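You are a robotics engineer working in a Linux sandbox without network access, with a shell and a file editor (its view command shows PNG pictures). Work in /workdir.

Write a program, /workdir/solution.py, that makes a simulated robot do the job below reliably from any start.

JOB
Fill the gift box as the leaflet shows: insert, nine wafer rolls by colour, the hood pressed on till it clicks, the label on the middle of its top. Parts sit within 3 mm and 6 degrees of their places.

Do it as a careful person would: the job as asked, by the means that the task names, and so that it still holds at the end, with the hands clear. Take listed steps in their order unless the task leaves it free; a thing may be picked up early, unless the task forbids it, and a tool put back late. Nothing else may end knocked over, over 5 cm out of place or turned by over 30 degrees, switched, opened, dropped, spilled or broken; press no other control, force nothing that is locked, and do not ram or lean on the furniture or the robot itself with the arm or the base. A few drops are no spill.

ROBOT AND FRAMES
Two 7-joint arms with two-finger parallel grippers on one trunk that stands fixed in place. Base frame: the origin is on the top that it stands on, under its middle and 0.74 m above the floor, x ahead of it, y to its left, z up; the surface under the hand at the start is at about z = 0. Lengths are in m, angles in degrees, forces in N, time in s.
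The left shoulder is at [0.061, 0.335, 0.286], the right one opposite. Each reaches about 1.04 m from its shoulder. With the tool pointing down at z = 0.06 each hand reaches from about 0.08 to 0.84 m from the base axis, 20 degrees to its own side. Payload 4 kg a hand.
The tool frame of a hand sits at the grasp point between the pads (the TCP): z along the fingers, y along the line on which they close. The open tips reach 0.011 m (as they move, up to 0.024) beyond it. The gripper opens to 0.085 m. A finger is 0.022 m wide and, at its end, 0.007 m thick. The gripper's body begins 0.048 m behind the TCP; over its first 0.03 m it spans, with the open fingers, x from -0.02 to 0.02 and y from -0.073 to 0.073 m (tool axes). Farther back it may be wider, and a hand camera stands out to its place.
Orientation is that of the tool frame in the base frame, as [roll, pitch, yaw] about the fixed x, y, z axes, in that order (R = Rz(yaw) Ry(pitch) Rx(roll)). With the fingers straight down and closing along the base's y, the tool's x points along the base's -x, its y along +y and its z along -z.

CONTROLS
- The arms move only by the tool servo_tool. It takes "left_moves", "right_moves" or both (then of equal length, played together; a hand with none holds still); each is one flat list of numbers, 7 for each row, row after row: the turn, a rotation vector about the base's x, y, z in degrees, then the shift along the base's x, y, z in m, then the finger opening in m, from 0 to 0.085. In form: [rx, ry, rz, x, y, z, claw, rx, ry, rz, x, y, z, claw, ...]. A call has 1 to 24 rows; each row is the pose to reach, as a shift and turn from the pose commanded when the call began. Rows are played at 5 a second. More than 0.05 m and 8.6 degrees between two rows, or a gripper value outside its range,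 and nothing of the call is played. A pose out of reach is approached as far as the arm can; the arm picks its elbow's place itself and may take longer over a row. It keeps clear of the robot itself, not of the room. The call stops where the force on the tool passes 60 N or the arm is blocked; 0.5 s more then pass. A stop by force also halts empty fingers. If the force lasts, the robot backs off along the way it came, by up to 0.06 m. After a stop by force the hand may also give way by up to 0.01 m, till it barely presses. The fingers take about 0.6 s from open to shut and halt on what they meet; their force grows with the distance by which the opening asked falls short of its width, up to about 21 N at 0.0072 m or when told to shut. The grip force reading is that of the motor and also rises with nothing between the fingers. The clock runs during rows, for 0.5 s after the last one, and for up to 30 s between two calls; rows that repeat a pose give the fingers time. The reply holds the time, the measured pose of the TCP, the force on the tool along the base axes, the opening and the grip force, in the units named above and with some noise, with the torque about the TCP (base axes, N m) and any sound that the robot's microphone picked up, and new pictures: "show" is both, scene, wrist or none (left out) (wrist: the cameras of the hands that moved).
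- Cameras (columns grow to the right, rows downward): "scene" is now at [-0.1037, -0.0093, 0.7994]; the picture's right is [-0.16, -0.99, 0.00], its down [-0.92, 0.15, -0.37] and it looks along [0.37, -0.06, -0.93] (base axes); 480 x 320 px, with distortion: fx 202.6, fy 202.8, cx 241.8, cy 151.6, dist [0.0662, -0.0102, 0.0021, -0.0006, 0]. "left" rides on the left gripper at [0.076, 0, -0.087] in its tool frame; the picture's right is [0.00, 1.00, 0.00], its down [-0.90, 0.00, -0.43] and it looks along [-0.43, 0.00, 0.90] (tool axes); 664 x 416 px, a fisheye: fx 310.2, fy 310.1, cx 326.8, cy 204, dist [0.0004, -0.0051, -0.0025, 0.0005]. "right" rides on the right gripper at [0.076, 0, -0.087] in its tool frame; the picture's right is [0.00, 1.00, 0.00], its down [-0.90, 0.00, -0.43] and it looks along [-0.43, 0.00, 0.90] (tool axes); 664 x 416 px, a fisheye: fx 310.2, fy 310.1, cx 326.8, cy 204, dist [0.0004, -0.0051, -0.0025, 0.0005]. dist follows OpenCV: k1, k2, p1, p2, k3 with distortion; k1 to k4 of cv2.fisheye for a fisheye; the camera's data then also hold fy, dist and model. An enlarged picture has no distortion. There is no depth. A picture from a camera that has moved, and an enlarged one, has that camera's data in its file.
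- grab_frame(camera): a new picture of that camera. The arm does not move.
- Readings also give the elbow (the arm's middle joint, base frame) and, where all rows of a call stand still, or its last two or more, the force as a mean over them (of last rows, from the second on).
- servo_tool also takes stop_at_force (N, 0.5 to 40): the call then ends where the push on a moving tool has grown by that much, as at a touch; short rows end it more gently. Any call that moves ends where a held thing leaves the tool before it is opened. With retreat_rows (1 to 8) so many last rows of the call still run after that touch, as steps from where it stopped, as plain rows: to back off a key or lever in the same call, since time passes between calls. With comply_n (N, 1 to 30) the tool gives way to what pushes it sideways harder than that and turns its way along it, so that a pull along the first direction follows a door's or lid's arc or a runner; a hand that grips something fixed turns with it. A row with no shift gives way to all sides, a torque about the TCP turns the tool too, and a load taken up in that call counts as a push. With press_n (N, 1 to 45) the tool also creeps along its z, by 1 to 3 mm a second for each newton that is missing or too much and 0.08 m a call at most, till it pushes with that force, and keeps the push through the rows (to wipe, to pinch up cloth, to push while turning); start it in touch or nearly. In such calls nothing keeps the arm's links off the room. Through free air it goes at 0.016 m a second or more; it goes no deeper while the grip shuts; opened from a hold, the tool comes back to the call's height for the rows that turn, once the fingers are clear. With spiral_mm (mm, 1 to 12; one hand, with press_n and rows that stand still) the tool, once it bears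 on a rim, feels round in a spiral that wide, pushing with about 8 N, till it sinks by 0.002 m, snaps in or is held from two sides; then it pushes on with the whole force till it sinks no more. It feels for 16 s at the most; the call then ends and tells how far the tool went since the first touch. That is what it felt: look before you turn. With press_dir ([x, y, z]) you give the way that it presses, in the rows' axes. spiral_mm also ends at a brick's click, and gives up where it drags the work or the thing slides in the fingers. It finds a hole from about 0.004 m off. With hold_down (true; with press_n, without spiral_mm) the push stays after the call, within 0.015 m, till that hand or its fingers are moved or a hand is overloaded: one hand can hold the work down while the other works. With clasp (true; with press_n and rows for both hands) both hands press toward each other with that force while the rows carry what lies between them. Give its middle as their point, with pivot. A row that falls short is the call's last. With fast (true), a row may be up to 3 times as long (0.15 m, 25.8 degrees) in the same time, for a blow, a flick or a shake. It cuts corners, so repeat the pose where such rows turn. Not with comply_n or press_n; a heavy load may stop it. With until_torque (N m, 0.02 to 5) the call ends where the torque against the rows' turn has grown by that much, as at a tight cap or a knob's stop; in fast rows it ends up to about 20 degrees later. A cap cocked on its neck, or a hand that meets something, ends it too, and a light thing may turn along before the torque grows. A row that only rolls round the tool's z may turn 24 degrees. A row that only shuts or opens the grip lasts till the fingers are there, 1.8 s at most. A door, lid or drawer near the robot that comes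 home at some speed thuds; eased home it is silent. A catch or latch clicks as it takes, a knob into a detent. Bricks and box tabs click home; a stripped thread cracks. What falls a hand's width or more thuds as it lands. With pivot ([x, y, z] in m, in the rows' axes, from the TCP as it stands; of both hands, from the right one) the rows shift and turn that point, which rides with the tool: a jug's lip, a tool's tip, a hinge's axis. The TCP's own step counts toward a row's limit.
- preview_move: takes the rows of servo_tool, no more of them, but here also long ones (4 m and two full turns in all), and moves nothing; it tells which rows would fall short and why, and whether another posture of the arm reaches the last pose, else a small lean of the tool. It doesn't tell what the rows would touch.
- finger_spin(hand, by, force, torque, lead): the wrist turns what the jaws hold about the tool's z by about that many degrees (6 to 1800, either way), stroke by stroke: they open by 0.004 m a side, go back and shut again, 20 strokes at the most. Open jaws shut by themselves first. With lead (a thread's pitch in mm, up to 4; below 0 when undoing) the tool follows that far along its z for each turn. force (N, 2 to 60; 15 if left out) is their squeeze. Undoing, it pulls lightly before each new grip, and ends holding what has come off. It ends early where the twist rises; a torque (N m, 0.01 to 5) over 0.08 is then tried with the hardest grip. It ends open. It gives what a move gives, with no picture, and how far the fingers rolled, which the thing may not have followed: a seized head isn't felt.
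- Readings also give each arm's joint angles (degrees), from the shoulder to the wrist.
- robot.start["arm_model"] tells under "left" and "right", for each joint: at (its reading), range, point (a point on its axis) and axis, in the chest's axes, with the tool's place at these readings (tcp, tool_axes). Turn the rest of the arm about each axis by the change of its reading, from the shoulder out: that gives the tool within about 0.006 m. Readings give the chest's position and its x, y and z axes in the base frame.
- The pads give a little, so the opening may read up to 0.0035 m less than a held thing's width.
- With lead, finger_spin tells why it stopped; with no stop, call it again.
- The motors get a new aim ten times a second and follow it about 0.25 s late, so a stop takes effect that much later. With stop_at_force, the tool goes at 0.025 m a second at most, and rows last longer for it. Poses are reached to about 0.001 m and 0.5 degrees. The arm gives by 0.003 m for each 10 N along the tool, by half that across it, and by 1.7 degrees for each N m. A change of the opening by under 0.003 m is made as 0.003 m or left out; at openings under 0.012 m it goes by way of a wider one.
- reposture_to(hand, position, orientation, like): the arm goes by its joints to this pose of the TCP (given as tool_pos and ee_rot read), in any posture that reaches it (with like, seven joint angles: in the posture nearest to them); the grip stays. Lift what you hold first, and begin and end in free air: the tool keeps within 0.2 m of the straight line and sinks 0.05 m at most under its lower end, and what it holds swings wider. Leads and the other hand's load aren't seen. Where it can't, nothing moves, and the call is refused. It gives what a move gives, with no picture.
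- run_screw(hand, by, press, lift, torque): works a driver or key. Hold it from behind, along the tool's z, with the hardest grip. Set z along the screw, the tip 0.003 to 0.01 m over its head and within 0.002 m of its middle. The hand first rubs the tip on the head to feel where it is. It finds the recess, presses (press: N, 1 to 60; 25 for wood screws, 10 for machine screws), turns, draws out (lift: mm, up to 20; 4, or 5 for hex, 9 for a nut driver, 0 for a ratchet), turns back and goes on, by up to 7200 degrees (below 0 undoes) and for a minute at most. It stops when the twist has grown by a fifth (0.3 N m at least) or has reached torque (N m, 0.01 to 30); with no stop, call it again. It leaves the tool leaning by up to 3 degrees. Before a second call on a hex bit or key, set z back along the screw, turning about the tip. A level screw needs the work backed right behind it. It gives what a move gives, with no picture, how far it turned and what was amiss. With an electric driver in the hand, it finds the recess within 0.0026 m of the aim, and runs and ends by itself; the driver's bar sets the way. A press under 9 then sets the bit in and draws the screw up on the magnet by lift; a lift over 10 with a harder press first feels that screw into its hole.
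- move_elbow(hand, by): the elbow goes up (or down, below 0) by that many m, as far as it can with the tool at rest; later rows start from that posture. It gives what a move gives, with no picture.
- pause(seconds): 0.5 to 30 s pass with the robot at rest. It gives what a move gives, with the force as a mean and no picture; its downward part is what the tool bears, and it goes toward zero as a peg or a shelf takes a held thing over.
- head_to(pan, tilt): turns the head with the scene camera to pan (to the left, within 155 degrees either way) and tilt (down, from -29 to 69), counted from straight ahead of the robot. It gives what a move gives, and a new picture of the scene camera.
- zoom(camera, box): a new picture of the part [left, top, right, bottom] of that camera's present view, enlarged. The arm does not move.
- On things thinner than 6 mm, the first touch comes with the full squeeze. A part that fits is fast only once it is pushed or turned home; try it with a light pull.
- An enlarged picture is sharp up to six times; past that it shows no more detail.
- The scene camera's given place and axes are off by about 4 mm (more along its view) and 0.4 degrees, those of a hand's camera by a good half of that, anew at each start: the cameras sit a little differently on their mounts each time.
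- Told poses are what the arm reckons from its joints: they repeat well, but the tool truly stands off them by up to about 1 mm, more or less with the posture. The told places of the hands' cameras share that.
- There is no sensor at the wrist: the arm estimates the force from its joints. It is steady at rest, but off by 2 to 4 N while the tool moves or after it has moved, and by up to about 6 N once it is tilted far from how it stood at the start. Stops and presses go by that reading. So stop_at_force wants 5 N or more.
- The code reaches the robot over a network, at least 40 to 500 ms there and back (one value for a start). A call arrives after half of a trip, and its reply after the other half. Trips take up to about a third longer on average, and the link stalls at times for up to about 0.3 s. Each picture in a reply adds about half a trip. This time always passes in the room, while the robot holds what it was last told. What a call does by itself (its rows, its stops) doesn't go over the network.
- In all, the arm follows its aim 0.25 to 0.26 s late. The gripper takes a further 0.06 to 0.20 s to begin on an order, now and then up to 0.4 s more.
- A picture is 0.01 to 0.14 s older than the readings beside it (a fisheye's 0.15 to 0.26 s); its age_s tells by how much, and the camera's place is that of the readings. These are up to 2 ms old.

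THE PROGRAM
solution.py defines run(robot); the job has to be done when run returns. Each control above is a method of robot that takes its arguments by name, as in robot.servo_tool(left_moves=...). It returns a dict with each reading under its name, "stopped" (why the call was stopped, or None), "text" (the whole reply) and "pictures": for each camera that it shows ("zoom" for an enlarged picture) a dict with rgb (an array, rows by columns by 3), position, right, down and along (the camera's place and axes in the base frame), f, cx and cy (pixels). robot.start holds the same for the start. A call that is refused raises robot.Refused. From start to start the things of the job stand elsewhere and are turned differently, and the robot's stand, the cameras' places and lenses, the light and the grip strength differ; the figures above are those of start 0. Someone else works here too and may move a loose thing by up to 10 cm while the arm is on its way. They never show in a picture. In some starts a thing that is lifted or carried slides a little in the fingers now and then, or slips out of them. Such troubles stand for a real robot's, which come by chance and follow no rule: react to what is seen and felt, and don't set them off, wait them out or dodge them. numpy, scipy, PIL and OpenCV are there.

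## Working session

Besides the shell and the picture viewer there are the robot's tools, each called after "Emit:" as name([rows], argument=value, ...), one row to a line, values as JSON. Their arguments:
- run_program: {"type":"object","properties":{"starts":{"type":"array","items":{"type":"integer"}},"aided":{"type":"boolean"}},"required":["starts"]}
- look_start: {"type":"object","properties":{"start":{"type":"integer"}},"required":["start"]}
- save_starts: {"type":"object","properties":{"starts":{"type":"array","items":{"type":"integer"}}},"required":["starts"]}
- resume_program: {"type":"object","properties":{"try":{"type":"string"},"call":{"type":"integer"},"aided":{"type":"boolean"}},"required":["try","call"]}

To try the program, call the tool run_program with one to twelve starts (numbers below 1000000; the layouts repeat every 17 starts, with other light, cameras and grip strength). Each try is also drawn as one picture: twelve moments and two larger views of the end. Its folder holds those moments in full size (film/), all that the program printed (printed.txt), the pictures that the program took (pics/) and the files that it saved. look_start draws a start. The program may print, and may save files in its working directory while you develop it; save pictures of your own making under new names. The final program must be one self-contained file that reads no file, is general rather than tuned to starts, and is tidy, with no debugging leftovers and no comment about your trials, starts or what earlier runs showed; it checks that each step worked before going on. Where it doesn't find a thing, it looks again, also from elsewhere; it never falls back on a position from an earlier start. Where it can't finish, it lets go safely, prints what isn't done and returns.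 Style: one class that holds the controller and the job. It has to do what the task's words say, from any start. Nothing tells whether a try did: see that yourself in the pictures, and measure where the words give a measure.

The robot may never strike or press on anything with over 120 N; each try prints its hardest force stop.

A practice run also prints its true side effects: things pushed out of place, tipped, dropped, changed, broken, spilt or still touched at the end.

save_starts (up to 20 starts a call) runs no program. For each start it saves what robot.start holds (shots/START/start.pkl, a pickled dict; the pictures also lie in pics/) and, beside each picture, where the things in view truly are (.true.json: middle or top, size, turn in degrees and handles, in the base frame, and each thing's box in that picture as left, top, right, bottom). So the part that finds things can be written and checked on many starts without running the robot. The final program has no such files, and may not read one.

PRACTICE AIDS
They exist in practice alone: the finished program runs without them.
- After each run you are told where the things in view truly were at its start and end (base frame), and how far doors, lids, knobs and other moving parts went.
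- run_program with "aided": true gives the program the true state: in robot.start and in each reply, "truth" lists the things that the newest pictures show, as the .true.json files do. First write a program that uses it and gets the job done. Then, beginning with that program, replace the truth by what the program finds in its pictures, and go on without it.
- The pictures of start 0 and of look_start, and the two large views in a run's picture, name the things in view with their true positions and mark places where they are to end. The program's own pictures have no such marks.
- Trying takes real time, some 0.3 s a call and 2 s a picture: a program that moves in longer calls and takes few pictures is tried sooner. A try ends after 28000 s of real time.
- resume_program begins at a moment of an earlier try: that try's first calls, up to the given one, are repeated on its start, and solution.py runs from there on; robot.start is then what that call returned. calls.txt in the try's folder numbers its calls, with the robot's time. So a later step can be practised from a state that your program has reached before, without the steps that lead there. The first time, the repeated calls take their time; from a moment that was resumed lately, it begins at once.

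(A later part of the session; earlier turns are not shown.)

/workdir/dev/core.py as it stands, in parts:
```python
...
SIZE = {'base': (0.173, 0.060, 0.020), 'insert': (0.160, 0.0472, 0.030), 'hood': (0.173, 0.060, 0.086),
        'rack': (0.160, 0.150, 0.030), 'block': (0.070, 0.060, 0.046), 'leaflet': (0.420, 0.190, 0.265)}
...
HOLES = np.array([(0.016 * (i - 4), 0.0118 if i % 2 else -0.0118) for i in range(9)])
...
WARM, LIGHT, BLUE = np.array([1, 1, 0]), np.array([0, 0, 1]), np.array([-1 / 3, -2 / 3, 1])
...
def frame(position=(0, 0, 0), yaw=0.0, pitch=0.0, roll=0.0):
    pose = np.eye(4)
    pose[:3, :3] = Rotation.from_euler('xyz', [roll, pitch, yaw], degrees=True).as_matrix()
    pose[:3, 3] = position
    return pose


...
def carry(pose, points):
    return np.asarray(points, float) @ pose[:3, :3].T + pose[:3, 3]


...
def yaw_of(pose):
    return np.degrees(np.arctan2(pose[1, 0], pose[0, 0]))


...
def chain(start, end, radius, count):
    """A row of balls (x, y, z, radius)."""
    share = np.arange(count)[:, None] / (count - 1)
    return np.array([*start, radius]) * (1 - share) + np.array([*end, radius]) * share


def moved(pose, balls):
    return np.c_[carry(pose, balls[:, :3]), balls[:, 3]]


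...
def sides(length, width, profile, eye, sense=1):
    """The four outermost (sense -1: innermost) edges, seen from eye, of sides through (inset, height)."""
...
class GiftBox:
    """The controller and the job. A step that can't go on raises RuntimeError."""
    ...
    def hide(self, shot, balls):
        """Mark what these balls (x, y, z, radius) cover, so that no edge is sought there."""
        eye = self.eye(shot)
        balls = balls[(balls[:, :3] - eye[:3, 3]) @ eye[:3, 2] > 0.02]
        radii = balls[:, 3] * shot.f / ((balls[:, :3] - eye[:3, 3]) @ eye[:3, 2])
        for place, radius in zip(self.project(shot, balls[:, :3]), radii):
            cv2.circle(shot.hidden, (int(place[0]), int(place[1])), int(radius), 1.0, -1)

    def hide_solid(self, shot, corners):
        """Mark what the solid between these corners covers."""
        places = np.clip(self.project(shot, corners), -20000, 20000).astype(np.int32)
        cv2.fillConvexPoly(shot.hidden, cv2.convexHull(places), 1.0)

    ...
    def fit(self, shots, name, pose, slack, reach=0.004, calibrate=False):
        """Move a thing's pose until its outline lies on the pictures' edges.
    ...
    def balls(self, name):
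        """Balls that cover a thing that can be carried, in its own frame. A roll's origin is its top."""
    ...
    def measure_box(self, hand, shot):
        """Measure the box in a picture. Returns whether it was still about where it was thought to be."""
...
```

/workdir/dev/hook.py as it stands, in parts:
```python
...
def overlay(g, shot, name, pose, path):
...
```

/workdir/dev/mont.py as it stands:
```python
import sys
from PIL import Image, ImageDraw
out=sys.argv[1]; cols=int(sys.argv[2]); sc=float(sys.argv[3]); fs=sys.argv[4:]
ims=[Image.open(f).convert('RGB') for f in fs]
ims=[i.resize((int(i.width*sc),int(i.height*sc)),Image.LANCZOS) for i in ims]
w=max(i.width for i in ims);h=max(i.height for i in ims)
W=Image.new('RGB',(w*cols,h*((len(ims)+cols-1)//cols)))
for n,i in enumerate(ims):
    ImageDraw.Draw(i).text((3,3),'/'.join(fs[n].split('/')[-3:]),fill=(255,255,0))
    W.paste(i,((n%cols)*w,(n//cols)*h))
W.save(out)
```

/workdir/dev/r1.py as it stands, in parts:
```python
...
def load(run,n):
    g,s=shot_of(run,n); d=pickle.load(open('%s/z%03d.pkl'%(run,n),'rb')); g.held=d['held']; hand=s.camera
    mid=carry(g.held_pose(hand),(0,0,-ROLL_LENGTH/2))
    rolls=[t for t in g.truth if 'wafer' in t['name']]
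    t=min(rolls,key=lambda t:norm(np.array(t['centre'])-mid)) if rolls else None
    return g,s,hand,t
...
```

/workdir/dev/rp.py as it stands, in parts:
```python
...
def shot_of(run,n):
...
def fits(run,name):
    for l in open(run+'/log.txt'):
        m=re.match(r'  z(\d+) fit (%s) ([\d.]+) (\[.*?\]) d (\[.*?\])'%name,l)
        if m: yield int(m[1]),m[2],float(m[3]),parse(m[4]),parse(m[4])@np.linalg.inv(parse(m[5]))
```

```bash
cd /workdir && sed -n 431,833p dev/parts/d_job.py
```

```text
            raise RuntimeError(f'no hand can bring a {colour} roll to its hole')
        return best[1]

    def see_roll_top(self, hand, colour, place, reach):
        """The pose of the top of a standing roll near a place."""
        shot = self.look(hand, place + np.array(list(product((-0.03, 0.03), (-0.03, 0.03), (0,)))))
        top, score = self.search([shot], colour, frame(place), reach, [0])
        ahead = self.tool(hand)[:3, 0] * (1, 1, 0)
        guesses = [shifted(top, by * ahead) for by in (0, -0.002, 0.002, -0.0035)]
        top, share = self.best_fit(shot, 'roll top', guesses, (0.003, 0.003, 0, 0, 0, 0), 0.0015)
        if score + share < 0.8 or self.colour_under(shot, top[:3, 3]) != colour:
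            raise RuntimeError(f'the {colour} roll does not stand where it should')
        return top

    def roll_slide(self, hand):
        """How far the held roll has slid up in the fingers, as it does when it can't follow the hand."""
        top, slides = frame(self.held_pose(hand)[:3, 3]), np.arange(-20, 12.1, 0.5) * 0.001
        shot = self.look(hand, carry(top, self.balls(self.held[hand].name)[:4, :3]))
        return slides[self.scan(shot, 'roll top', np.array([raised(top, slide) for slide in slides])).argmax()]

    def fetch_roll(self, hand, colour, slot, yaw, hold):
        """Draw a roll out of the rack, with the lightest grip that holds it."""
        top = frame(carry(self.at['rack'], (*SLOTS[slot], ROLL_TOP)), yaw)
        self.park(OTHER[hand])
        self.go(hand, raised(top @ hold, 0.04), 0.03)
        for claw in ROLL_GRIPS:
            top = self.see_roll_top(hand, colour, top[:3, 3], 0.014) @ frame(yaw=yaw)
            self.glide(hand, raised(top @ hold, 0.025), top @ hold, step=0.01)
            self.grip(hand, claw)
            self.take(hand, colour, top)
            self.move(hand, raised(top @ hold, 0.016), step=0.008)
            if self.roll_slide(hand) > -0.008:
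                self.stock[slot] = None
                return self.glide(hand, raised(top @ hold, 0.035), step=0.01, rest=0)
            self.release(hand, 0.03)
            self.glide(hand, raised(top @ hold, 0.04), step=0.01)
        self.shunned += [(hand, top @ frame(yaw=turn) @ hold) for turn in range(0, 360, 15) if abs(turn % 180 - 90) > 30]
        raise RuntimeError(f'the {colour} roll does not come out of the rack')

    def place_roll(self, colour):
        if not any(self.held.values()):
            hand, slot, yaw, hold, index, turn = self.plan_roll(colour)
            self.errand = hand, index, turn
            self.fetch_roll(hand, colour, slot, yaw, hold)
        hand, index, turn = self.errand
        self.sink_roll(hand, index, turn)
        self.release(hand, 0.021)
        for _ in range(2):
            self.glide(hand, raised(self.tool(hand), 0.045), step=0.015)
            with suppress(RuntimeError):
                self.see_roll_top(hand, colour, raised(self.hole(index), ROLL_SHOWS)[:3, 3], 0.005)
                return self.filled.add(index)
        raise RuntimeError(f'the {colour} roll does not stand in its hole')

    def see_roll(self, hand, index):
        """Measure the held roll and the box in one picture. Returns whether the box has stayed."""
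        colour, pose = self.held[hand].name, self.held_pose(hand)
        shot = self.look(hand, np.r_[carry(self.hole(index), list(product((-0.05, 0.05), (-0.03, 0.03), (0,)))),
                                     carry(pose, list(product((-0.012, 0.012), (0,), (0.005,))))])
        if not self.fit_held(hand, shot):
            raise RuntimeError('the roll is not in the hand as it should be')
        self.hide(shot, moved(self.held_pose(hand), self.balls(colour)))
        return self.measure_box(hand, shot)

    def sink_roll(self, hand, index, turn):
        """Bring the held roll into its hole.

        A picture tells well on which line of sight the roll's foot lies but not how far along it, so the
        foot passes the hole's mouth along that line.
        """
        def foot_at(height, slant=False):
            upright = self.tool_for(hand, self.hole(index) @ frame((0, 0, ROLL_LENGTH), turn))
            sight = self.hole(index)[:3, 3] - (upright @ self.mount[hand] @ self.trim[hand])[:3, 3]
            return shifted(upright, height * sight / sight[2]) if slant else raised(upright, height)

        for _ in range(4):
            self.go(hand, self.aloft(hand, foot_at(0), self.claw[hand]))
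            if not self.see_roll(hand, index):
                continue
            self.glide(hand, foot_at(0.075), foot_at(0.015), step=0.02)
            if not self.see_roll(hand, index):
                continue
            self.glide(hand, foot_at(0.005, True), step=0.006)
            stopped = self.move(hand, foot_at(-0.002, True), foot_at(-0.008), step=0.0015, stop_at_force=6)
            if not stopped and abs(self.roll_slide(hand)) < 0.004:
                self.move(hand, foot_at(ROLL_SHOWS - ROLL_LENGTH + 0.004), step=0.003, stop_at_force=6)
                return
        raise RuntimeError('the roll does not go into its hole')

    def place_rolls(self, colour):
        if not any(self.held.values()):
            self.view_from_above('right', 'rack', 0.19)
            self.measure('right', 'rack')
        while set(FILLING[colour]) - self.filled:
            self.place_roll(colour)

    # ------------------------------------------------------------------ label

    def label_hold(self, flip):
        """The tool's pose that pinches the label's edge, in the label's frame, whose x runs along the fingers."""
        return self.pinch(frame((-0.011, 0, 0), pitch=-90), flip, 0, 0)

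    def label_bent(self, block):
        """The pose of the label on this block, with its overhang bent up to the angle at which it is laid."""
        fold = frame((-LABEL_FOLD, 0, 0.0005), pitch=LABEL_TILT)
        return block @ frame(LABEL_ON_BLOCK, 90) @ fold @ frame((LABEL_FOLD, 0, 0))

    def drawn_back(self, pose, by):
        """The tool's pose moved level, against the way that the fingers point."""
        way = pose[:3, 2] * (1, 1, 0)
        return shifted(pose, -by * way / norm(way))

    def label_goal(self, heading, tilt):
        """The held label's pose, with x along the fingers, from which it is laid.

        Its far edge rests a little beyond its place, since pinning that edge bends the label and draws it back.
        """
        return self.hood_top(heading) @ frame((-0.0039, 0, 0.0112), pitch=tilt) @ frame((LABEL_FOLD, 0, 0))

    def laying_cost(self, hand, pose):
        """The cost of holding the label at this pose of the tool, and of drawing the fingers out from there."""
        rival = self.parked(OTHER[hand])
        return max(self.effort(hand, self.drawn_back(pose, by), 0.006, ('hood', 'filling'), rival, 0.05)
                   for by in (0, 0.04))

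    def plan_laying(self, hand, inside):
        """Choose the heading and tilt at which the hand lays the label, and the other hand's pose that pins it."""
        presser, touch, options, best = OTHER[hand], ('hood', 'filling'), [], (400, None)
        for heading, tilt in product(range(0, 360, 15), (LABEL_TILT, LABEL_TILT + 10)):
            pose = self.label_goal(heading, tilt) @ inv(inside)
            askew = abs(heading % 180 - 90)
            cost = self.laying_cost(hand, pose) + 2 * (tilt - LABEL_TILT) + 0.2 * askew + 12 * (askew > 0)
            options.append((cost, heading, tilt, pose))
        for cost, heading, tilt, pose in sorted(options, key=lambda option: option[0]):
            if cost < best[0]:
                rival = self.arm_balls(hand, self.posture(hand, pose, 0.006, touch, self.parked(presser))[1], 0.006)
                for turn in (0, 15, -15, 30, -30, 45, -45, 60, -60, 90, -90, 180):
                    total = cost + 0.2 * abs(turn)
                    if total < best[0]:
                        pin = self.pinch(frame((0.02, 0, 0)), 180 + turn, 0, 0)
                        total += self.effort(presser, self.hood_top(heading) @ pin, 0, touch, rival)
                        best = cheapest((best, (total, (heading, tilt, pin))))
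        return best

    def slide_way(self, start, end):
        """Poses that slide a held block just above the table from start to end, and turn it at the end."""
        return [raised(pose, 0.004) for pose in (start, frame(end[:3, 3], yaw_of(start)), end)]

    def slide_cost(self, hand, hold, spot):
        """The cost of the tightest place on the block's way to a spot."""
        way = self.slide_way(self.at['block'], spot)
        things = [box for name, box in self.obstacles().items() if name not in ('table', 'block')]
        poses = [blend(a, b, share) for a, b in zip(way, way[1:]) for share in (0.2, 0.4, 0.6, 0.8, 1)]
        room = [min(clearance(moved(pose, self.balls('block')), *box) for box in things) for pose in way[:1] + poses]
        if min(room) < min(0.003, room[0] - 0.0002):
            return np.inf
        rival = self.parked(OTHER[hand])
        costs, joints = zip(*[self.posture(hand, pose @ hold, SIZE['block'][0], ('block',), rival) for pose in poses])
        return max(costs) if max(costs) < 400 and abs(np.diff(joints, axis=0)).max() < 60 else np.inf

    def peeling_cost(self, hand, flip, spot, rival):
        """The cost of pinching the label beside the other arm, and how far to draw it back before lifting it."""
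        bent = self.label_bent(spot)
        grasp, label = bent @ self.label_hold(flip), moved(bent, self.balls('label'))
        for back in (0.07, 0.095, 0.12):
            shift = self.drawn_back(grasp, back) @ inv(grasp)
            swept = np.concatenate([moved(raised(shift, up), label) for up in np.arange(0.02, 0.13, 0.02)])
            if between(swept, rival) > 0.01:
                way = [raised(self.drawn_back(grasp, by), up) for by, up in product((0, back), (0, 0.02))]
                way += [self.aloft(hand, way[2], 0.016), grasp @ frame(yaw=18), grasp @ frame(yaw=-18)]
                return max(self.posture(hand, pose, 0.016, ('block',), rival)[0] for pose in way), back
        return np.inf, None

    def plan_peeling(self):
        """Choose the hand that holds the block, its hold, the spot where it offers the label, and the pinch."""
        home, width, best = self.at['block'], SIZE['block'][0], (400, None)
        spots = sorted(((300 * np.hypot(x, y) + 0.15 * abs(turn), frame(home[:3, 3] + (x, y, 0), yaw_of(home) + turn))
                        for x, y, turn in product((0, -0.03, -0.06), np.arange(-5, 6) * 0.03, range(-120, 121, 20))),
                       key=lambda spot: spot[0])
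        for holder in HANDS:
            hand, holds = OTHER[holder], []
            for yaw, lean, back in product((-90, 90), (0, 10, -10, 20, -20), (-0.014, -0.004, 0.006)):
                hold = self.pinch(frame((0, back, 0.02)), yaw, lean, width)
                effort = self.effort(holder, home @ hold, OPEN, ('block',), self.parked(hand))
                holds.append((abs(lean) + 600 * (back + 0.014) + effort, hold))
            holds.sort(key=lambda hold: hold[0])
            for flip in (90, -90):
                laying = self.plan_laying(hand, inv(self.label_hold(flip)))[0]
                for moving, spot in spots:
                    cost, grasp = laying + moving, self.label_bent(spot) @ self.label_hold(flip)
                    if cost + holds[0][0] > best[0] or cost + holds[0][0] + self.effort(
                            hand, grasp, 0.016, ('block',), self.parked(holder), 0.08) > best[0]:
                        continue
                    for holding, hold in holds[:12]:
                        effort, joints = self.posture(holder, spot @ hold, width, ('block',), self.parked(hand))
                        if cost + holding + effort < best[0]:
                            peeling, back = self.peeling_cost(hand, flip, spot, self.arm_balls(holder, joints, width))
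                            if cost + holding + effort + peeling < best[0]:
                                total = cost + holding + peeling + self.slide_cost(holder, hold, spot)
                                best = cheapest((best, (total, (holder, hold, spot, flip, back))))
        if best[1] is None:
            raise RuntimeError('the hands find no way to peel the label off')
        return best[1]

    def slide_block(self, hand, way):
        """Slide the held block along a way, and set it on the table."""
        self.glide(hand, *[self.tool_for(hand, pose) for pose in way + [raised(way[-1], -0.004)]], step=0.012)

    def return_block(self, hand):
        """Slide the held block back to where it first stood, and leave it."""
        home, now = self.homes['block'], self.held_pose(hand)
        self.park(OTHER[hand])
        self.slide_block(hand, self.slide_way(home, frame(now[:3, 3] * (1, 1, 0), yaw_of(now)))[::-1])
        self.at['block'] = home
        self.release(hand, OPEN)
        self.rise(hand)

    def peel(self, hand, grasp):
        """Rock the pinched label till it comes off its liner, which a straight pull does not achieve.

        While it sticks, each tilt pries the fingers apart. It is kept lifted, so that it can't stick again.
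        """
        for angle, side in product((6, 8, 11, 14, 17, 20, 24, 30), (1, -1, 1, -1)):
            rocked = raised(grasp, 0.0022 + 0.00015 * angle) @ frame(yaw=side * angle)
            if self.move(hand, rocked, rest=3):
                break
            self.aim[hand] = rocked[:3, 3]
            if self.reading[hand + '_finger_gap'] < 0.0009:
                return self.glide(hand, raised(rocked, 0.004), raised(grasp, 0.016), step=0.004)
        raise RuntimeError('the label does not come off')

    def fetch_label(self):
        """Peel the label off while the other hand holds its block. Returns the hand that has the label."""
        holder = min(HANDS, key=lambda hand: apart(self.tool(hand), self.at['block'])[0])
        self.view_from_above(holder, 'block')
        self.measure(holder, 'block')
        for _ in range(5):
            holder, hold, spot, flip, back = self.plan_peeling()
            if self.pick(holder, 'block', hold, SIZE['block'][0], 0.008):
                break
        else:
            raise RuntimeError('the block does not stay in its place')
        hand, pinch = OTHER[holder], self.label_hold(flip)
        self.slide_block(holder, self.slide_way(self.held_pose(holder), spot))
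        self.go(hand, self.aloft(hand, self.drawn_back(self.label_bent(spot) @ pinch, back), 0.016), 0.016)
        label = self.find_label(hand, spot @ frame(LABEL_ON_BLOCK), 0.012)[0]
        grasp = self.label_bent(label @ inv(frame(LABEL_ON_BLOCK))) @ pinch
        self.glide(hand, self.drawn_back(grasp, back), self.drawn_back(grasp, 0.03), step=0.015)
        try:
            if self.move(hand, grasp, step=0.005, stop_at_force=10):
                raise RuntimeError('the fingers met something on the way to the label')
            self.grip(hand, 0)
            self.peel(hand, grasp)
        except RuntimeError:
            self.move(hand, self.tool(hand), claw=0.012, rest=4)
            self.move(hand, self.drawn_back(grasp, back), step=0.005)
            raise
        self.take(hand, 'label', raised(self.tool(hand) @ inv(pinch), -LABEL_DROOP))
        self.held[hand].home, self.peeled = self.label_bent(self.homes['block']), True
        self.glide(hand, raised(self.drawn_back(grasp, back), 0.02), step=0.01, rest=0)
        self.return_block(holder)
        return hand

    def find_label(self, hand, guess, reach, around=np.zeros((0, 3))):
        """Measure the label in the plane of a pose near it. The picture also takes in these points."""
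        other = OTHER[hand]
        shot = self.look(hand, np.r_[around, carry(guess, self.balls('label')[:, :3] * 2)])
        self.hide(shot, moved(self.tool(other), self.hand_balls(self.claw[other]) + (0, 0, 0, 0.003)))
        pose, score = self.search([shot], 'label', guess, reach, [0])
        pose, share = self.best_fit(shot, 'label', [pose, guess], (0.002, 0.002, 0, 0, 0, 0), 0.0025)
        if max(score, 0.1) + share < 0.75:
            raise RuntimeError('the label is not where it should be')
        return pose, shot

    def see_label(self, presser, guess, reach):
        """Measure the label near a pose, and the box, in one picture. Also tells whether the box has stayed."""
        pose, shot = self.find_label(presser, guess, reach, self.corners('base', self.at['base'], 0.01))
        self.hide_solid(shot, carry(pose, self.balls('label')[:, :3] * 1.25))
        return pose, self.measure_box(presser, shot)

    def label_offset(self, presser, hold):
        """How far the laid label is off the middle of the hood; seen from higher up if glare hides it."""
        for height, reach in ((0.065, 0.012), (0.13, 0.03)):
            self.glide(presser, raised(self.hood_top() @ hold, height), step=0.02)
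            with suppress(RuntimeError):
                return apart(self.see_label(presser, self.hood_top(), reach)[0], self.hood_top())[0]
        raise RuntimeError('the label is not on the hood')

    def aim_label(self, hand):
        """Hold the label just over the hood. Returns its heading, and the other hand's pose that pins it.

        The two arms' readings differ a little, so the label is steered by what the pinning hand sees.
        """
        presser = OTHER[hand]
        for _ in range(4):
            self.park(presser)
            plan = self.plan_laying(hand, self.held[hand].inside)[1]
            if plan is None:
                raise RuntimeError('the hands cannot meet over the hood')
            heading, tilt, pin = plan
            self.go(hand, self.aloft(hand, self.tool_for(hand, self.label_goal(heading, tilt)), 0))
            self.go(presser, raised(self.hood_top(heading) @ pin, 0.12), 0)
            for reach, height in ((0.015, 0.004 + 0.0005 * (tilt - LABEL_TILT)), (0.005, 0)):
                label, stayed = self.see_label(presser, self.held_pose(hand), reach)
                self.take(hand, 'label', label)
                goal = self.tool_for(hand, self.label_goal(heading, tilt))
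                if not stayed or self.laying_cost(hand, goal) > 400:
                    break
                self.glide(hand, raised(goal, height), step=0.008)
                self.glide(presser, raised(self.hood_top(heading) @ pin, 0.06), step=0.02)
            else:
                return heading, pin
        raise RuntimeError('the box does not stay in its place')

    def place_label(self):
        """Lay the label on the hood: its glue holds it to the lower finger, so the other hand pins it down."""
        hand = next((hand for hand in HANDS if self.held[hand]), None) or self.fetch_label()
        presser = OTHER[hand]
        heading, pin = self.aim_label(hand)
        self.glide(presser, raised(self.hood_top(heading) @ pin, 0.008), step=0.01)
        self.move(presser, rest=9, press_n=10, hold_down=True, press_dir=[0, 0, -1])
        self.move(hand, raised(self.tool(hand), 0.003), claw=0.007, rest=3)
        self.move(hand, self.drawn_back(self.tool(hand), 0.014), step=0.002, rest=0)
        self.move(hand, raised(self.drawn_back(self.tool(hand), 0.026), 0.004), step=0.005, rest=0)
        self.move(presser, raised(self.tool(presser), 0.035), step=0.005)
        self.grip(hand, 0)
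        if self.label_offset(presser, frame(yaw=heading) @ pin) > 0.012:
            raise RuntimeError('the label has stayed on the finger')
        self.release(hand, 0.007)

    def press_label(self):
        """Press the label down all over."""
        hand, hold = self.hover()
        for spot in ((0, 0, 0), *arc((0, 0, 0), 0.014, 0, 270, 4)[0]):
            self.glide(hand, raised(self.hood_top() @ frame(spot) @ hold, 0.003), step=0.01)
            self.move(hand, rest=8, press_n=10, press_dir=[0, 0, -1])
            self.move(hand, raised(self.tool(hand), 0.015), step=0.005, rest=1)

    def check_label(self):
        off = self.label_offset(*self.hover())
        if off > 0.003:
            raise RuntimeError(f'the label lies {off * 1000:.1f} mm off the middle of the hood')

    # ------------------------------------------------------------------ the job

    def unfold(self):
        """Lift both hands and bring the elbows up."""
        for hand in HANDS:
            pose = self.tool(hand)
            out = pose[:2, 3] - self.arm[hand].shoulder[:2]
            pose[:3, 3] = *(pose[:2, 3] - out * max(0, 1 - 0.4 / norm(out))), 0.38
            self.move(hand, raised(self.tool(hand), max(0, 0.33 - self.tool(hand)[2, 3])), pose, rest=0)
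            if abs(self.joints(hand)[2]) > 20:
                self.call('move_elbow', hand=hand, by=0.25)

    def let_go(self, keep=()):
        """Put down what the hands still hold, but for the things to keep, and lift them clear."""
        names = {hand: self.held[hand].name if self.holds(hand) else None for hand in HANDS}
        for hand in sorted(HANDS, key=lambda hand: names[hand] == 'block'):
            if names[hand] == 'block':
                self.return_block(hand)
            elif names[hand] not in (None, *keep):
                self.put_down(hand)
            elif not names[hand] and (self.held[hand] or self.claw[hand] < 0.02):
                self.release(hand, min(self.claw[hand] + 0.012, OPEN))
            self.rise(hand)

    def attempt(self, step, *arguments):
        """Do a step, beginning anew with a look around each time it goes wrong. Returns whether it is done."""
        for tries in range(5):
            try:
                if tries or not self.at:
                    self.let_go(keep=('label', *FILLING))
                    self.survey()
                step(*arguments)
                return True
            except (RuntimeError, self.robot.Refused) as trouble:
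                print(f'Trouble: {trouble}.')
        return False

    def run(self):
        steps = {'left camera': (self.calibrate, 'left'), 'right camera': (self.calibrate, 'right'),
                 'insert': (self.place_insert,),
                 **{colour + ' rolls': (self.place_rolls, colour) for colour in FILLING},
                 'hood': (self.place_hood,), 'pressing the hood': (self.press_hood,),
                 'label': (self.place_label,), 'pressing the label': (self.press_label,),
                 'label on the middle': (self.check_label,)}
        self.unfold()
        for name, step in steps.items():
            if not self.attempt(*step):
                break
            self.done.append(name)
        with suppress(RuntimeError, self.robot.Refused):
            self.let_go()
        for hand in HANDS:
            with suppress(RuntimeError, self.robot.Refused):
                self.park(hand)
        undone = [name for name in steps if name not in self.done]
        print('Not done: ' + ', '.join(undone) if undone else 'The gift box is filled, shut and labelled.')


def run(robot):
    GiftBox(robot).run()
```

```bash
cd /workdir && cat dev/rp.py dev/b3.py dev/lb.py | cut -c1-220; ls runs | tail -14; ls runs/052_start63 | head -30; wc -l dev/hook.py
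```

```text
"""replay harness: rebuild a shot + controller state from a run's zNNN.pkl"""
import pickle, sys, time, re, glob
exec(open('dev/core.py').read())
_h=open('dev/hook.py').read(); exec(_h[_h.index('def P(p)'):_h.index('class Spy')]); exec(_h[_h.index('def overlay'):_h.index('def state')])
np.set_printoptions(precision=3, suppress=True, linewidth=190)
class R:
    class Refused(Exception): pass
def shot_of(run,n):
    d=pickle.load(open('%s/z%03d.pkl'%(run,n),'rb')); r=R(); r.start=pickle.load(open('shots/0/start.pkl','rb')); g=GiftBox(r)
    g.reading.update(d['reading']); g.trim=d['trim']; g.table_tone=d['tone']; g.at=d['at']; g.filled=d['filled']; g.mount=d['mount']; g.truth=d['truth']
    for k in ('done','stock','claw','load'):
        if k in d: setattr(g,k,d[k])
    pic=dict(d['pic'],rgb=cv2.imread('%s/z%03d.png'%(run,n))[...,::-1].copy()); c=d['camera']
    s=g.develop(c,pic,None); s.rgb=pic['rgb']
    if c!='scene': g.hide(s,moved(g.tool(c),g.hand_balls(g.reading[c+'_finger_gap'])[:FINGERS]))
    return g,s
def parse(t):
    v=[float(x) for x in re.findall(r'-?\d+\.?\d*',t)]; return frame(np.array(v[:3])/1000,v[5],v[4],v[3])
def fits(run,name):
    for l in open(run+'/log.txt'):
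        m=re.match(r'  z(\d+) fit (%s) ([\d.]+) (\[.*?\]) d (\[.*?\])'%name,l)
        if m: yield int(m[1]),m[2],float(m[3]),parse(m[4]),parse(m[4])@np.linalg.inv(parse(m[5]))
import os, sys; ARG=sys.argv[1:]; sys.argv=sys.argv[:1]
exec(open('dev/rp.py').read())
res=[]; rng=np.random.default_rng(0)
for run in sorted(sum((glob.glob(a) for a in ARG),[])):
    if '048_start1032' in run: continue
    F={}; L={}
    for n,_,sh,p,p0 in fits(run,'insert'): F.setdefault(n,[]).append((sh,p,p0))
    for n,_,sh,p,p0 in fits(run,'label'):
        if sh>L.get(n,(0,))[0]: L[n]=(sh,p)
    for n in F:
        if not os.path.exists('%s/z%03d.pkl'%(run,n)): continue
        g,s=shot_of(run,n)
        if len(g.filled)<9 or s.camera=='scene' or 'green rolls' not in g.done: continue
        if n in L: g.hide_solid(s,carry(L[n][1],g.balls('label')[:,:3]*1.25))
        elif 'label' in g.done: g.hide_solid(s,carry(g.hood_top(),g.balls('label')[:,:3]*1.4))
        sh,po,_=F[n][-1]; prior=g.at['insert']; level=frame((*prior[:2,3],.004),yaw_of(prior))
        p,q=g.fit_insert(s,level,(0.003,0.003,0.0003,0,0,1.5))
        p1,sc=g.search([s],'insert',level,.03,range(-12,13,3)); p2,q2=g.fit_insert(s,p1,(0.005,0.005,0,0,0,3))
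        row=['hood' in g.done,q,sh,apart(p,po)[0]*1000,sc,q2,apart(p,p2)[0]*1000,apart(p,p1)[0]*1000]; res.append(row)
        if q<.6 or sh>.7 and row[3]>1 or row[6]>1 or sc<.4: print(run[5:],n,np.round(row,2))
res=np.array(res)
for h in (0,1): r=res[res[:,0]==h]; print(h,len(r),'\n',np.percentile(r[:,1:],(0,5,50,95,100),axis=0))
import re,sys,glob,numpy as np
def num(t): return [float(x) for x in re.findall(r'-?\d+\.?\d*',t)]
for run in sys.argv[1:]:
    L=open(run+'/log.txt').read().split('\n')
    i=[k for k,l in enumerate(L) if l.startswith('> place_label')]
    if not i: continue
    L=L[i[-1]:]; T=[num(l) for l in L if l.startswith('  T  label') and 'hood' in l]
    F=[(l.split()[0],l.split()[2],num(l[l.index('fit'):])) for l in L if re.match(r'  z\d+ fit (label|insert)',l)]
    held=[f for f in F if f[1]=='label' and f[2][3]>104]
    if not held: continue
    hd=held[-1][2][6]; tilt=held[-1][2][5]; u=np.array([np.cos(np.radians(hd)),np.sin(np.radians(hd))]); v=np.array([-u[1],u[0]])
    out=[]; last=None
    for z,n,f in F:
        if n=='label' and (last is None or last[0]!=z or f[0]>last[1][0]): last=(z,f)
        elif n=='insert' and last and last[0]==z: d=np.array(last[1][1:3])-f[1:3]; out.append('%.1f/%.1f z%.0f'%(d@u,d@v,last[1][3]))
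    t=['%.0f/%.0f y%.0f t%.0f'%((np.array(x[:2])-x[7:9])@u,(np.array(x[:2])-x[7:9])@v,(x[3]-hd+90+90)%180-90,x[4]) for x in T[-4:]]
    print(run[5:].replace('start',''),'tilt %.0f'%tilt,'fits',' | '.join(out[-3:]),' T',' | '.join(t))
051_start57
051_start58
052_start54
052_start59
052_start61
052_start62
052_start63
052_start64
052_start65
052_start66
052_start67
052_start68
052_start69
052_start70
calls.txt
end.pkl
f021_base.jpg
f032_base.jpg
f041_insert.jpg
f042_hood.jpg
f044_insert.jpg
f053_base.jpg
f053_insert.jpg
f060_base.jpg
f060_insert.jpg
f067_rolltop.jpg
f076_insert.jpg
f076_pink.jpg
f078_insert.jpg
f078_pink.jpg
f085_rolltop.jpg
f089_rolltop.jpg
f098_insert.jpg
f098_pink.jpg
f100_insert.jpg
f100_pink.jpg
f107_rolltop.jpg
f111_rolltop.jpg
f120_insert.jpg
f120_pink.jpg
f122_insert.jpg
f122_pink.jpg
f129_rolltop.jpg
f133_rolltop.jpg
115 dev/hook.py
```

```bash
cd /workdir && cat dev/hook.py | cut -c1-240; df -h /workdir | tail -1; du -sh runs
```

```text
# ================================================================== DEV HOOKS
import pickle, traceback, os
np.set_printoptions(precision=4, suppress=True, linewidth=200)
def log(*a):
    with open('log.txt', 'a') as f: print(*a, file=f)
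def P(p):
    if p is None: return 'None'
    r = Rotation.from_matrix(p[:3, :3]).as_euler('xyz', degrees=True)
    return '[%.1f %.1f %.1f|%.1f %.1f %.1f]' % (*(p[:3, 3]*1000), *r)
class Spy:
    def __init__(s, r, n=0): s.__dict__.update(r=r, n=n, pic=0, truth=None)
    def __getattr__(s, k):
        a = getattr(s.r, k)
        if k in ('start', 'Refused'): return a
        def f(**kw):
            s.n += 1
            try: rep = a(**kw)
            except s.r.Refused as e:
                log('  #%d REFUSED' % s.n, k, str(e)[:200]); raise
            if rep.get('truth'): s.truth = rep['truth']
            if 'heard' in rep['text']: log('  HEARD', k, [x for x in rep if 'hear' in x], [l for l in rep['text'].splitlines() if 'heard' in l][:2])
            if k == 'zoom': s.pic = s.n; s.last_pic = rep['pictures']['zoom']
            elif k in ('servo_tool', 'reposture_to', 'pause', 'move_elbow'):
                h = kw.get('hand') or ('left' if 'left_moves' in kw else 'right')
                extra = [l[:230] for l in rep['text'].split('\n') if l.strip() and not any(w in l for w in ('time:', '_tool_pos', '_ee_rot', '_force:', '_torque', '_gap', 'angles', '_elbow', 'chest', 'head pan', 'allow a turn', '_mean', 'tr
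                log('  #%d %.0fs %s %s' % (s.n, rep['time'], k[:3], h[0]), [round(v*1000, 1) for v in rep[h+'_tool_pos']], rep[h+'_ee_rot'], 'F', rep[h+'_contact_force'], 'g %.1f %.1f' % (rep[h+'_finger_gap']*1000, rep[h+'_finger_force']),
                    [int(v) for v in rep[h+'_joint angles']] if k[0] in 'rm' else {a: b for a, b in kw.items() if 'moves' not in a} or '', ('STOP '+str(rep['stopped'])) if rep['stopped'] else '', extra or '')
            return rep
        return f
def overlay(g, shot, name, pose, path):
    sc = 1.5; im = cv2.resize(shot.rgb[..., ::-1], None, fx=sc, fy=sc, interpolation=cv2.INTER_CUBIC); eye = g.eye(shot)
    cs, _ = cv2.findContours(cv2.resize(shot.hidden, None, fx=sc, fy=sc).astype(np.uint8), cv2.RETR_LIST, cv2.CHAIN_APPROX_NONE); cv2.drawContours(im, cs, -1, (255, 128, 0), 1)
    for pts, tan, look in g.outline(name, carry(np.linalg.inv(pose), eye[:3, 3])):
        f, n, s, seen, clear = g.edge_points(shot, eye, carry(pose, pts), tan@pose[:3, :3].T, look, .0007)
        for uv, col in ((g.project(shot, carry(pose, pts)), (255, 0, 255)), (f[clear], (255, 255, 0))):
            for u, v in uv:
                if abs(u)+abs(v) < 5000: cv2.circle(im, (int((u+.5)*sc*16-8), int((v+.5)*sc*16-8)), 20, col, -1, cv2.LINE_AA, 4)
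    cv2.imwrite(path, im, [cv2.IMWRITE_JPEG_QUALITY, 88])
def state(g): return {k: v for k, v in g.__dict__.items() if k not in ('robot', 'reading')}
class Dev(GiftBox):
    def develop(s, camera, picture, points):
        shot = super().develop(camera, picture, points); shot.rgb = picture['rgb']; shot.n = s.robot.pic
        cv2.imwrite('z%03d.png' % shot.n, picture['rgb'][..., ::-1])
        pickle.dump(dict(camera=camera, pic={k: v for k, v in picture.items() if k != 'rgb'}, trim=s.trim, tone=s.table_tone, at=s.at, filled=s.filled, mount=s.mount, done=s.done, stock=s.stock, claw=s.claw, load=s.load, held=s.held,
                         reading={k: v for k, v in s.reading.items() if k not in ('pictures', 'text', 'truth', 'arm_model')}, truth=s.robot.truth), open('z%03d.pkl' % shot.n, 'wb'))
        return shot
    def search(s, shots, name, *a, **k):
        p, sc = super().search(shots, name, *a, **k); log('  z%d search %s %.2f' % (shots[0].n, name, sc), P(p)); return p, sc
    def fit(s, shots, name, pose, *a, **k):
        p, sh = super().fit(shots, name, pose, *a, **k); d = np.linalg.inv(pose)@p
        log('  z%d fit %s %.2f' % (shots[0].n, name, sh), P(p), 'd', P(d), ('trim '+P(s.trim[shots[0].camera])) if len(shots) > 1 else '')
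        overlay(s, shots[0], name, p, 'f%03d_%s.jpg' % (shots[0].n, name.replace(' ', ''))); return p, sh
    def move(s, hand, *poses, **k):
        r = super().move(hand, *poses, **k)
        if poses: log('       err', P(np.linalg.inv(frame(poses[-1][:3, 3]))@s.tool(hand)@np.linalg.inv(poses[-1])@frame(poses[-1][:3, 3])))
        return r
def _stays(s, hand):
    r = GiftBox.roll_slide(s, hand); log('  z%d stays %.1f' % (s.robot.pic, r*1000)); return r
Dev.roll_slide = _stays
def traced(name):
    def f(s, *a, **k):
        log('> %s #%d' % (name, s.robot.n), [x for x in a if isinstance(x, (str, int, float))])
        if name.startswith(('place_', 'press_')) or name in ('survey',): pickle.dump(state(s), open('s%03d_%s.pkl' % (s.robot.n, name), 'wb'))
        try: r = getattr(GiftBox, name)(s, *a, **k)
        except RuntimeError as e:
            log('! %s: %s' % (name, str(e)[:200]))
            if name.startswith(('place_', 'press_')) and name != 'place_rolls' and 'truth' in s.robot.start: truth(s, 'trouble', 'box', 'insert', 'hood', 'label', 'rack', 'wafer')
            raise
        if name.startswith('plan_'): log('<', name, [P(x) if getattr(x, 'shape', 0) == (4, 4) else x for x in r or ()])
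        return r
    return f
for _n in dir(GiftBox):
    if _n.startswith(('place_', 'plan_', 'fetch_', 'aim_', 'press_', 'sink_', 'recover', 'put_')) and _n != 'plan_laying' or _n in ('survey', 'calibrate', 'let_go'): setattr(Dev, _n, traced(_n))
SKIP = False
def _rolls(s, colour, f=Dev.place_rolls):
    if not SKIP: f(s, colour)
Dev.place_rolls = _rolls
def _mv(g, hand, *a, _m=Dev.move, **k):
    r = _m(g, hand, *a, **k)
    if 'truth' in g.robot.start and 'pressing the hood' in g.done and 'label' not in g.done and g.peeled and (g.claw[hand] < .008) and k.get('step', 1) < .011: truth(g, '', 'gift label', 'hood')
    return r
Dev.move = _mv
RESUME = None
EXP = None
NAMES={'gift box base':'base','holed insert':'insert','clear hood':'hood','roll rack':'rack','label block':'block','leaflet':'leaflet'}
def from_truth(g, T):
    for t in T:
        if t['name'] in NAMES: g.at[NAMES[t['name']]] = frame([*t['centre'][:2], 0], t['yaw'])
def truth(g, tag, *names, cam='scene'):
    T = g.robot.grab_frame(camera=cam)['truth']
    log('  T', tag, ' | '.join('%s %s yaw %s tilt %s z %s' % (t['name'][-5:], [round(v*1000) for v in t['centre']], t['yaw'], t['tilt'], [round(v*1000) for v in t['foot_top_z']]) for t in T if any(n in t['name'] for n in names)))
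    return T
def verdict(g):
    T = g.robot.grab_frame(camera='scene')['truth']; pickle.dump(T, open('end.pkl', 'wb')); d = {t['name']: t for t in T}
    if 'gift box base' not in d: return log('V no base')
    b = d['gift box base']; B = frame([*b['centre'][:2], 0], b['yaw']); out = []
    for n in ('holed insert', 'clear hood', 'gift label'):
        if n in d: out.append('%s %s y%d t%d' % (n[-5:], np.round(carry(inv(B), d[n]['centre'])*1000, 1), (d[n]['yaw']-b['yaw']+90) % 180-90, d[n]['tilt']))
    out.append('rolls ' + ' '.join('%s%d/%d/%d/t%d' % (t['name'][0], *np.round(carry(inv(B), t['centre'])*1000), t['tilt']) for t in sorted(T, key=lambda t: carry(inv(B), t['centre'])[0]) if 'wafer' in t['name']))
    log('V', ' | '.join(out), 'time', g.reading['time'])
def run(robot):
    try:
        if RESUME:
            g = Dev.__new__(Dev); g.__dict__.update(pickle.load(open(RESUME[0], 'rb'))); g.robot = Spy(robot, int(os.path.basename(RESUME[0])[1:4])); g.reading = dict(robot.start)
            g.__dict__.setdefault("shunned", [])
            exec(RESUME[1], globals(), {'g': g})
        elif EXP:
            g = Dev(Spy(robot)); globals().update(g=g, K=int(os.getcwd().split('start')[-1].split('_')[0].split('/')[0]) if 'start' in os.getcwd() else os.getcwd()); exec(EXP, globals())
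        else:
            g = Dev(Spy(robot)); g.run()
            if 'truth' in robot.start: verdict(g)
    except Exception:
        log(traceback.format_exc()); print(traceback.format_exc()[-400:])
/dev/vda        252G   13G   69G  16% /
12G	runs
```

```bash
cd /workdir && cat > dev/b5.py <<'EOF'
import os, sys; ARG=sys.argv[1:]; sys.argv=sys.argv[:1]
exec(open('dev/rp.py').read())
_o=GiftBox.outline
def outline(s,name,eye):
    if name=='box':
        profile=[(0.0006,0.0003),(0.0001,0.0093),(0,0.0148)]
        return [(*edge,WARM) for edge in sides(*SIZE['base'][:2],profile,eye)]
    return _o(s,name,eye)
GiftBox.outline=outline
res=[]
for run in sorted(sum((glob.glob(a) for a in ARG),[])):
    if not os.path.exists(run+'/end.pkl'): continue
    T={t['name']:t for t in pickle.load(open(run+'/end.pkl','rb'))}
    if 'gift label' not in T or 'clear hood' not in T: continue
    F={}; L={}
    for n,_,sh,p,p0 in fits(run,'insert'): F.setdefault(n,[]).append((sh,p,p0))
    for n,_,sh,p,p0 in fits(run,'label'):
        if sh>L.get(n,(0,))[0]: L[n]=(sh,p)
    ns=[n for n in L if n in F]
    if not ns: continue
    n=max(ns); g,s=shot_of(run,n)
    if 'label' not in g.done: continue
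    lab=L[n][1]; g.hide_solid(s,carry(lab,g.balls('label')[:,:3]*1.25))
    g.measure_box(s.camera,s); old=g.at['hood']
    for i in g.filled: g.hide(s,moved(g.at['insert'],chain((*HOLES[i],.042),(*HOLES[i],.086),.0105,9)))
    level=frame((*g.at['base'][:2,3],0),yaw_of(g.at['base']))
    new,sh=g.fit([s],'box',level,(.0015,.0015,0,0,0,.7),.003)
    overlay(g,s,'box',new,'/tmp/o_%s.jpg'%run[5:])
    R_=level[:2,:2].T
    tr=R_@(np.array(T['gift label']['centre'][:2])-T['clear hood']['centre'][:2])*1000
    hb=R_@(np.array(T['clear hood']['centre'][:2])-T['gift box base']['centre'][:2])*1000
    a=R_@(lab[:2,3]-old[:2,3])*1000; b=R_@(lab[:2,3]-new[:2,3])*1000
    print(run[5:],n,'true',tr.round(1),'old',a.round(1),'new',b.round(1),'%.2f'%sh,'hood-base',hb.round(1)); res.append([*tr,*(a-tr),*(b-tr)])
res=np.array(res); print('rms',np.sqrt((res**2).mean(0)),'\nmax',abs(res).max(0))
EOF
python dev/b5.py 'runs/05[012]_*'
```

```text
050_start1008 386 true [-1.1 -0.9] old [ 0.3 -0. ] new [-0.6 -0.1] 0.77 hood-base [0. 0.]
050_start1032 413 true [-2.1 -0.7] old [-0.3 -0.7] new [-1.7 -0.4] 0.73 hood-base [0. 0.]
050_start1044 386 true [ 0.4 -0.9] old [-0.5 -0. ] new [-0.5 -0.6] 0.69 hood-base [0. 0.]
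050_start1094 453 true [-0.3 -1. ] old [-0.6 -0.3] new [-0.2 -0.4] 0.60 hood-base [0. 0.]
050_start1097 397 true [-0.5  0.9] old [-0.2 -0. ] new [0.8 0.7] 0.79 hood-base [ 1.4 -0.4]
050_start37 530 true [17.5 -4.3] old [16.6 -5.5] new [17.5 -4.2] 0.90 hood-base [0. 0.]
050_start41 386 true [ 1.3 -0.6] old [ 0.3 -0.4] new [ 0.  -0.4] 0.69 hood-base [0. 0.]
050_start42 384 true [-1.   0.3] old [-0.2 -0.4] new [1.1 0.4] 0.75 hood-base [0. 0.]
050_start44 384 true [-1. -1.] old [-0.8 -1.1] new [-0.9 -0.6] 0.71 hood-base [0. 0.]
050_start45 420 true [0. 0.] old [ 0.7 -0.2] new [ 0.2 -0.1] 0.70 hood-base [0. 0.]
050_start46 388 true [-1.   0.2] old [-0.  -0.2] new [-1.4 -0.2] 0.66 hood-base [0. 0.]
050_start47 434 true [-0.7  0.7] old [-0.4  0. ] new [-0.4  0.3] 0.77 hood-base [0. 0.]
051_start37 426 true [0. 0.] old [-0.4  0.6] new [0.7 0.7] 0.60 hood-base [0. 0.]
051_start48 389 true [1.  0.2] old [ 0.2 -0.3] new [1.5 0.5] 0.62 hood-base [0. 0.]
051_start49 390 true [0.9 0.5] old [0.2 0.2] new [2.5 0. ] 0.77 hood-base [0. 0.]
051_start50 399 true [-1.   0.1] old [0.5 0. ] new [-0.7  0.1] 0.69 hood-base [0. 0.]
051_start51 392 true [-1.8  0.9] old [-0.7 -0.1] new [-1.8  0.6] 0.77 hood-base [0. 0.]
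051_start52 395 true [0.6 0.8] old [-0.3  0. ] new [1.5 0.2] 0.74 hood-base [0. 0.]
051_start53 404 true [-0.7 -0.7] old [-0.4 -0.1] new [-0.  -0.7] 0.60 hood-base [0. 0.]
051_start55 407 true [0. 0.] old [ 1.9 -0.5] new [ 1.1 -0.5] 0.40 hood-base [0. 0.]
051_start56 393 true [-0.1 -1. ] old [ 0.9 -0.5] new [ 0.3 -1. ] 0.77 hood-base [0. 0.]
051_start57 409 true [1.2 0.7] old [-0.2  0.1] new [0.6 0. ] 0.73 hood-base [0. 0.]
051_start58 389 true [0.5 1.3] old [0.3 0.8] new [0.1 1.1] 0.76 hood-base [0. 0.]
052_start54 395 true [-0.  1.] old [-0.9  1.2] new [-2.6  2.8] 0.59 hood-base [0. 0.]
052_start59 388 true [-1.   0.3] old [-0.9 -0.5] new [ 0.8 -0.2] 0.68 hood-base [0. 0.]
052_start61 390 true [1. 0.] old [0.6 0.3] new [ 0.3 -0.1] 0.71 hood-base [0. 0.]
052_start62 445 true [ 0.9 -0.5] old [-0.2  0. ] new [-0.3  0.4] 0.68 hood-base [0. 0.]
052_start63 404 true [-2.   0.3] old [-1.  -1.1] new [-1.4 -0.3] 0.66 hood-base [0. 0.]
052_start64 412 true [0.7 0.7] old [-0.   0.3] new [0.  0.3] 0.77 hood-base [0. 0.]
052_start65 422 true [0. 0.] old [-0.   0.1] new [0.1 0.4] 0.73 hood-base [0. 0.]
052_start66 392 true [ 0.5 -0.9] old [ 0.2 -0.4] new [ 2.3 -1. ] 0.86 hood-base [0. 0.]
052_start67 401 true [-1.   0.1] old [-0.6  0.9] new [-1.  0.] 0.83 hood-base [0. 0.]
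052_start68 392 true [-2.2 -0. ] old [-0.1  0.2] new [-0.6  0.2] 0.73 hood-base [0. 0.]
052_start69 393 true [-1.4 -0.1] old [-0.1 -0.4] new [-0.9 -0.3] 0.77 hood-base [0. 0.]
052_start70 408 true [-0.7  0.7] old [-0.2  0.3] new [0.4 0. ] 0.68 hood-base [0. 0.]
rms [3.125 0.973 0.975 0.611 1.015 0.522] 
max [17.497  4.342  2.153  1.394  2.632  1.787]
```

```bash
cd /workdir && python dev/mont.py /tmp/m.png 2 0.75 /tmp/o_052_start66.jpg /tmp/o_050_start42.jpg /tmp/o_052_start68.jpg /tmp/o_052_start54.jpg && python -c "
import cv2;print(cv2.imread('/tmp/o_052_start66.jpg').shape)"
```

```text
(996, 996, 3)
```

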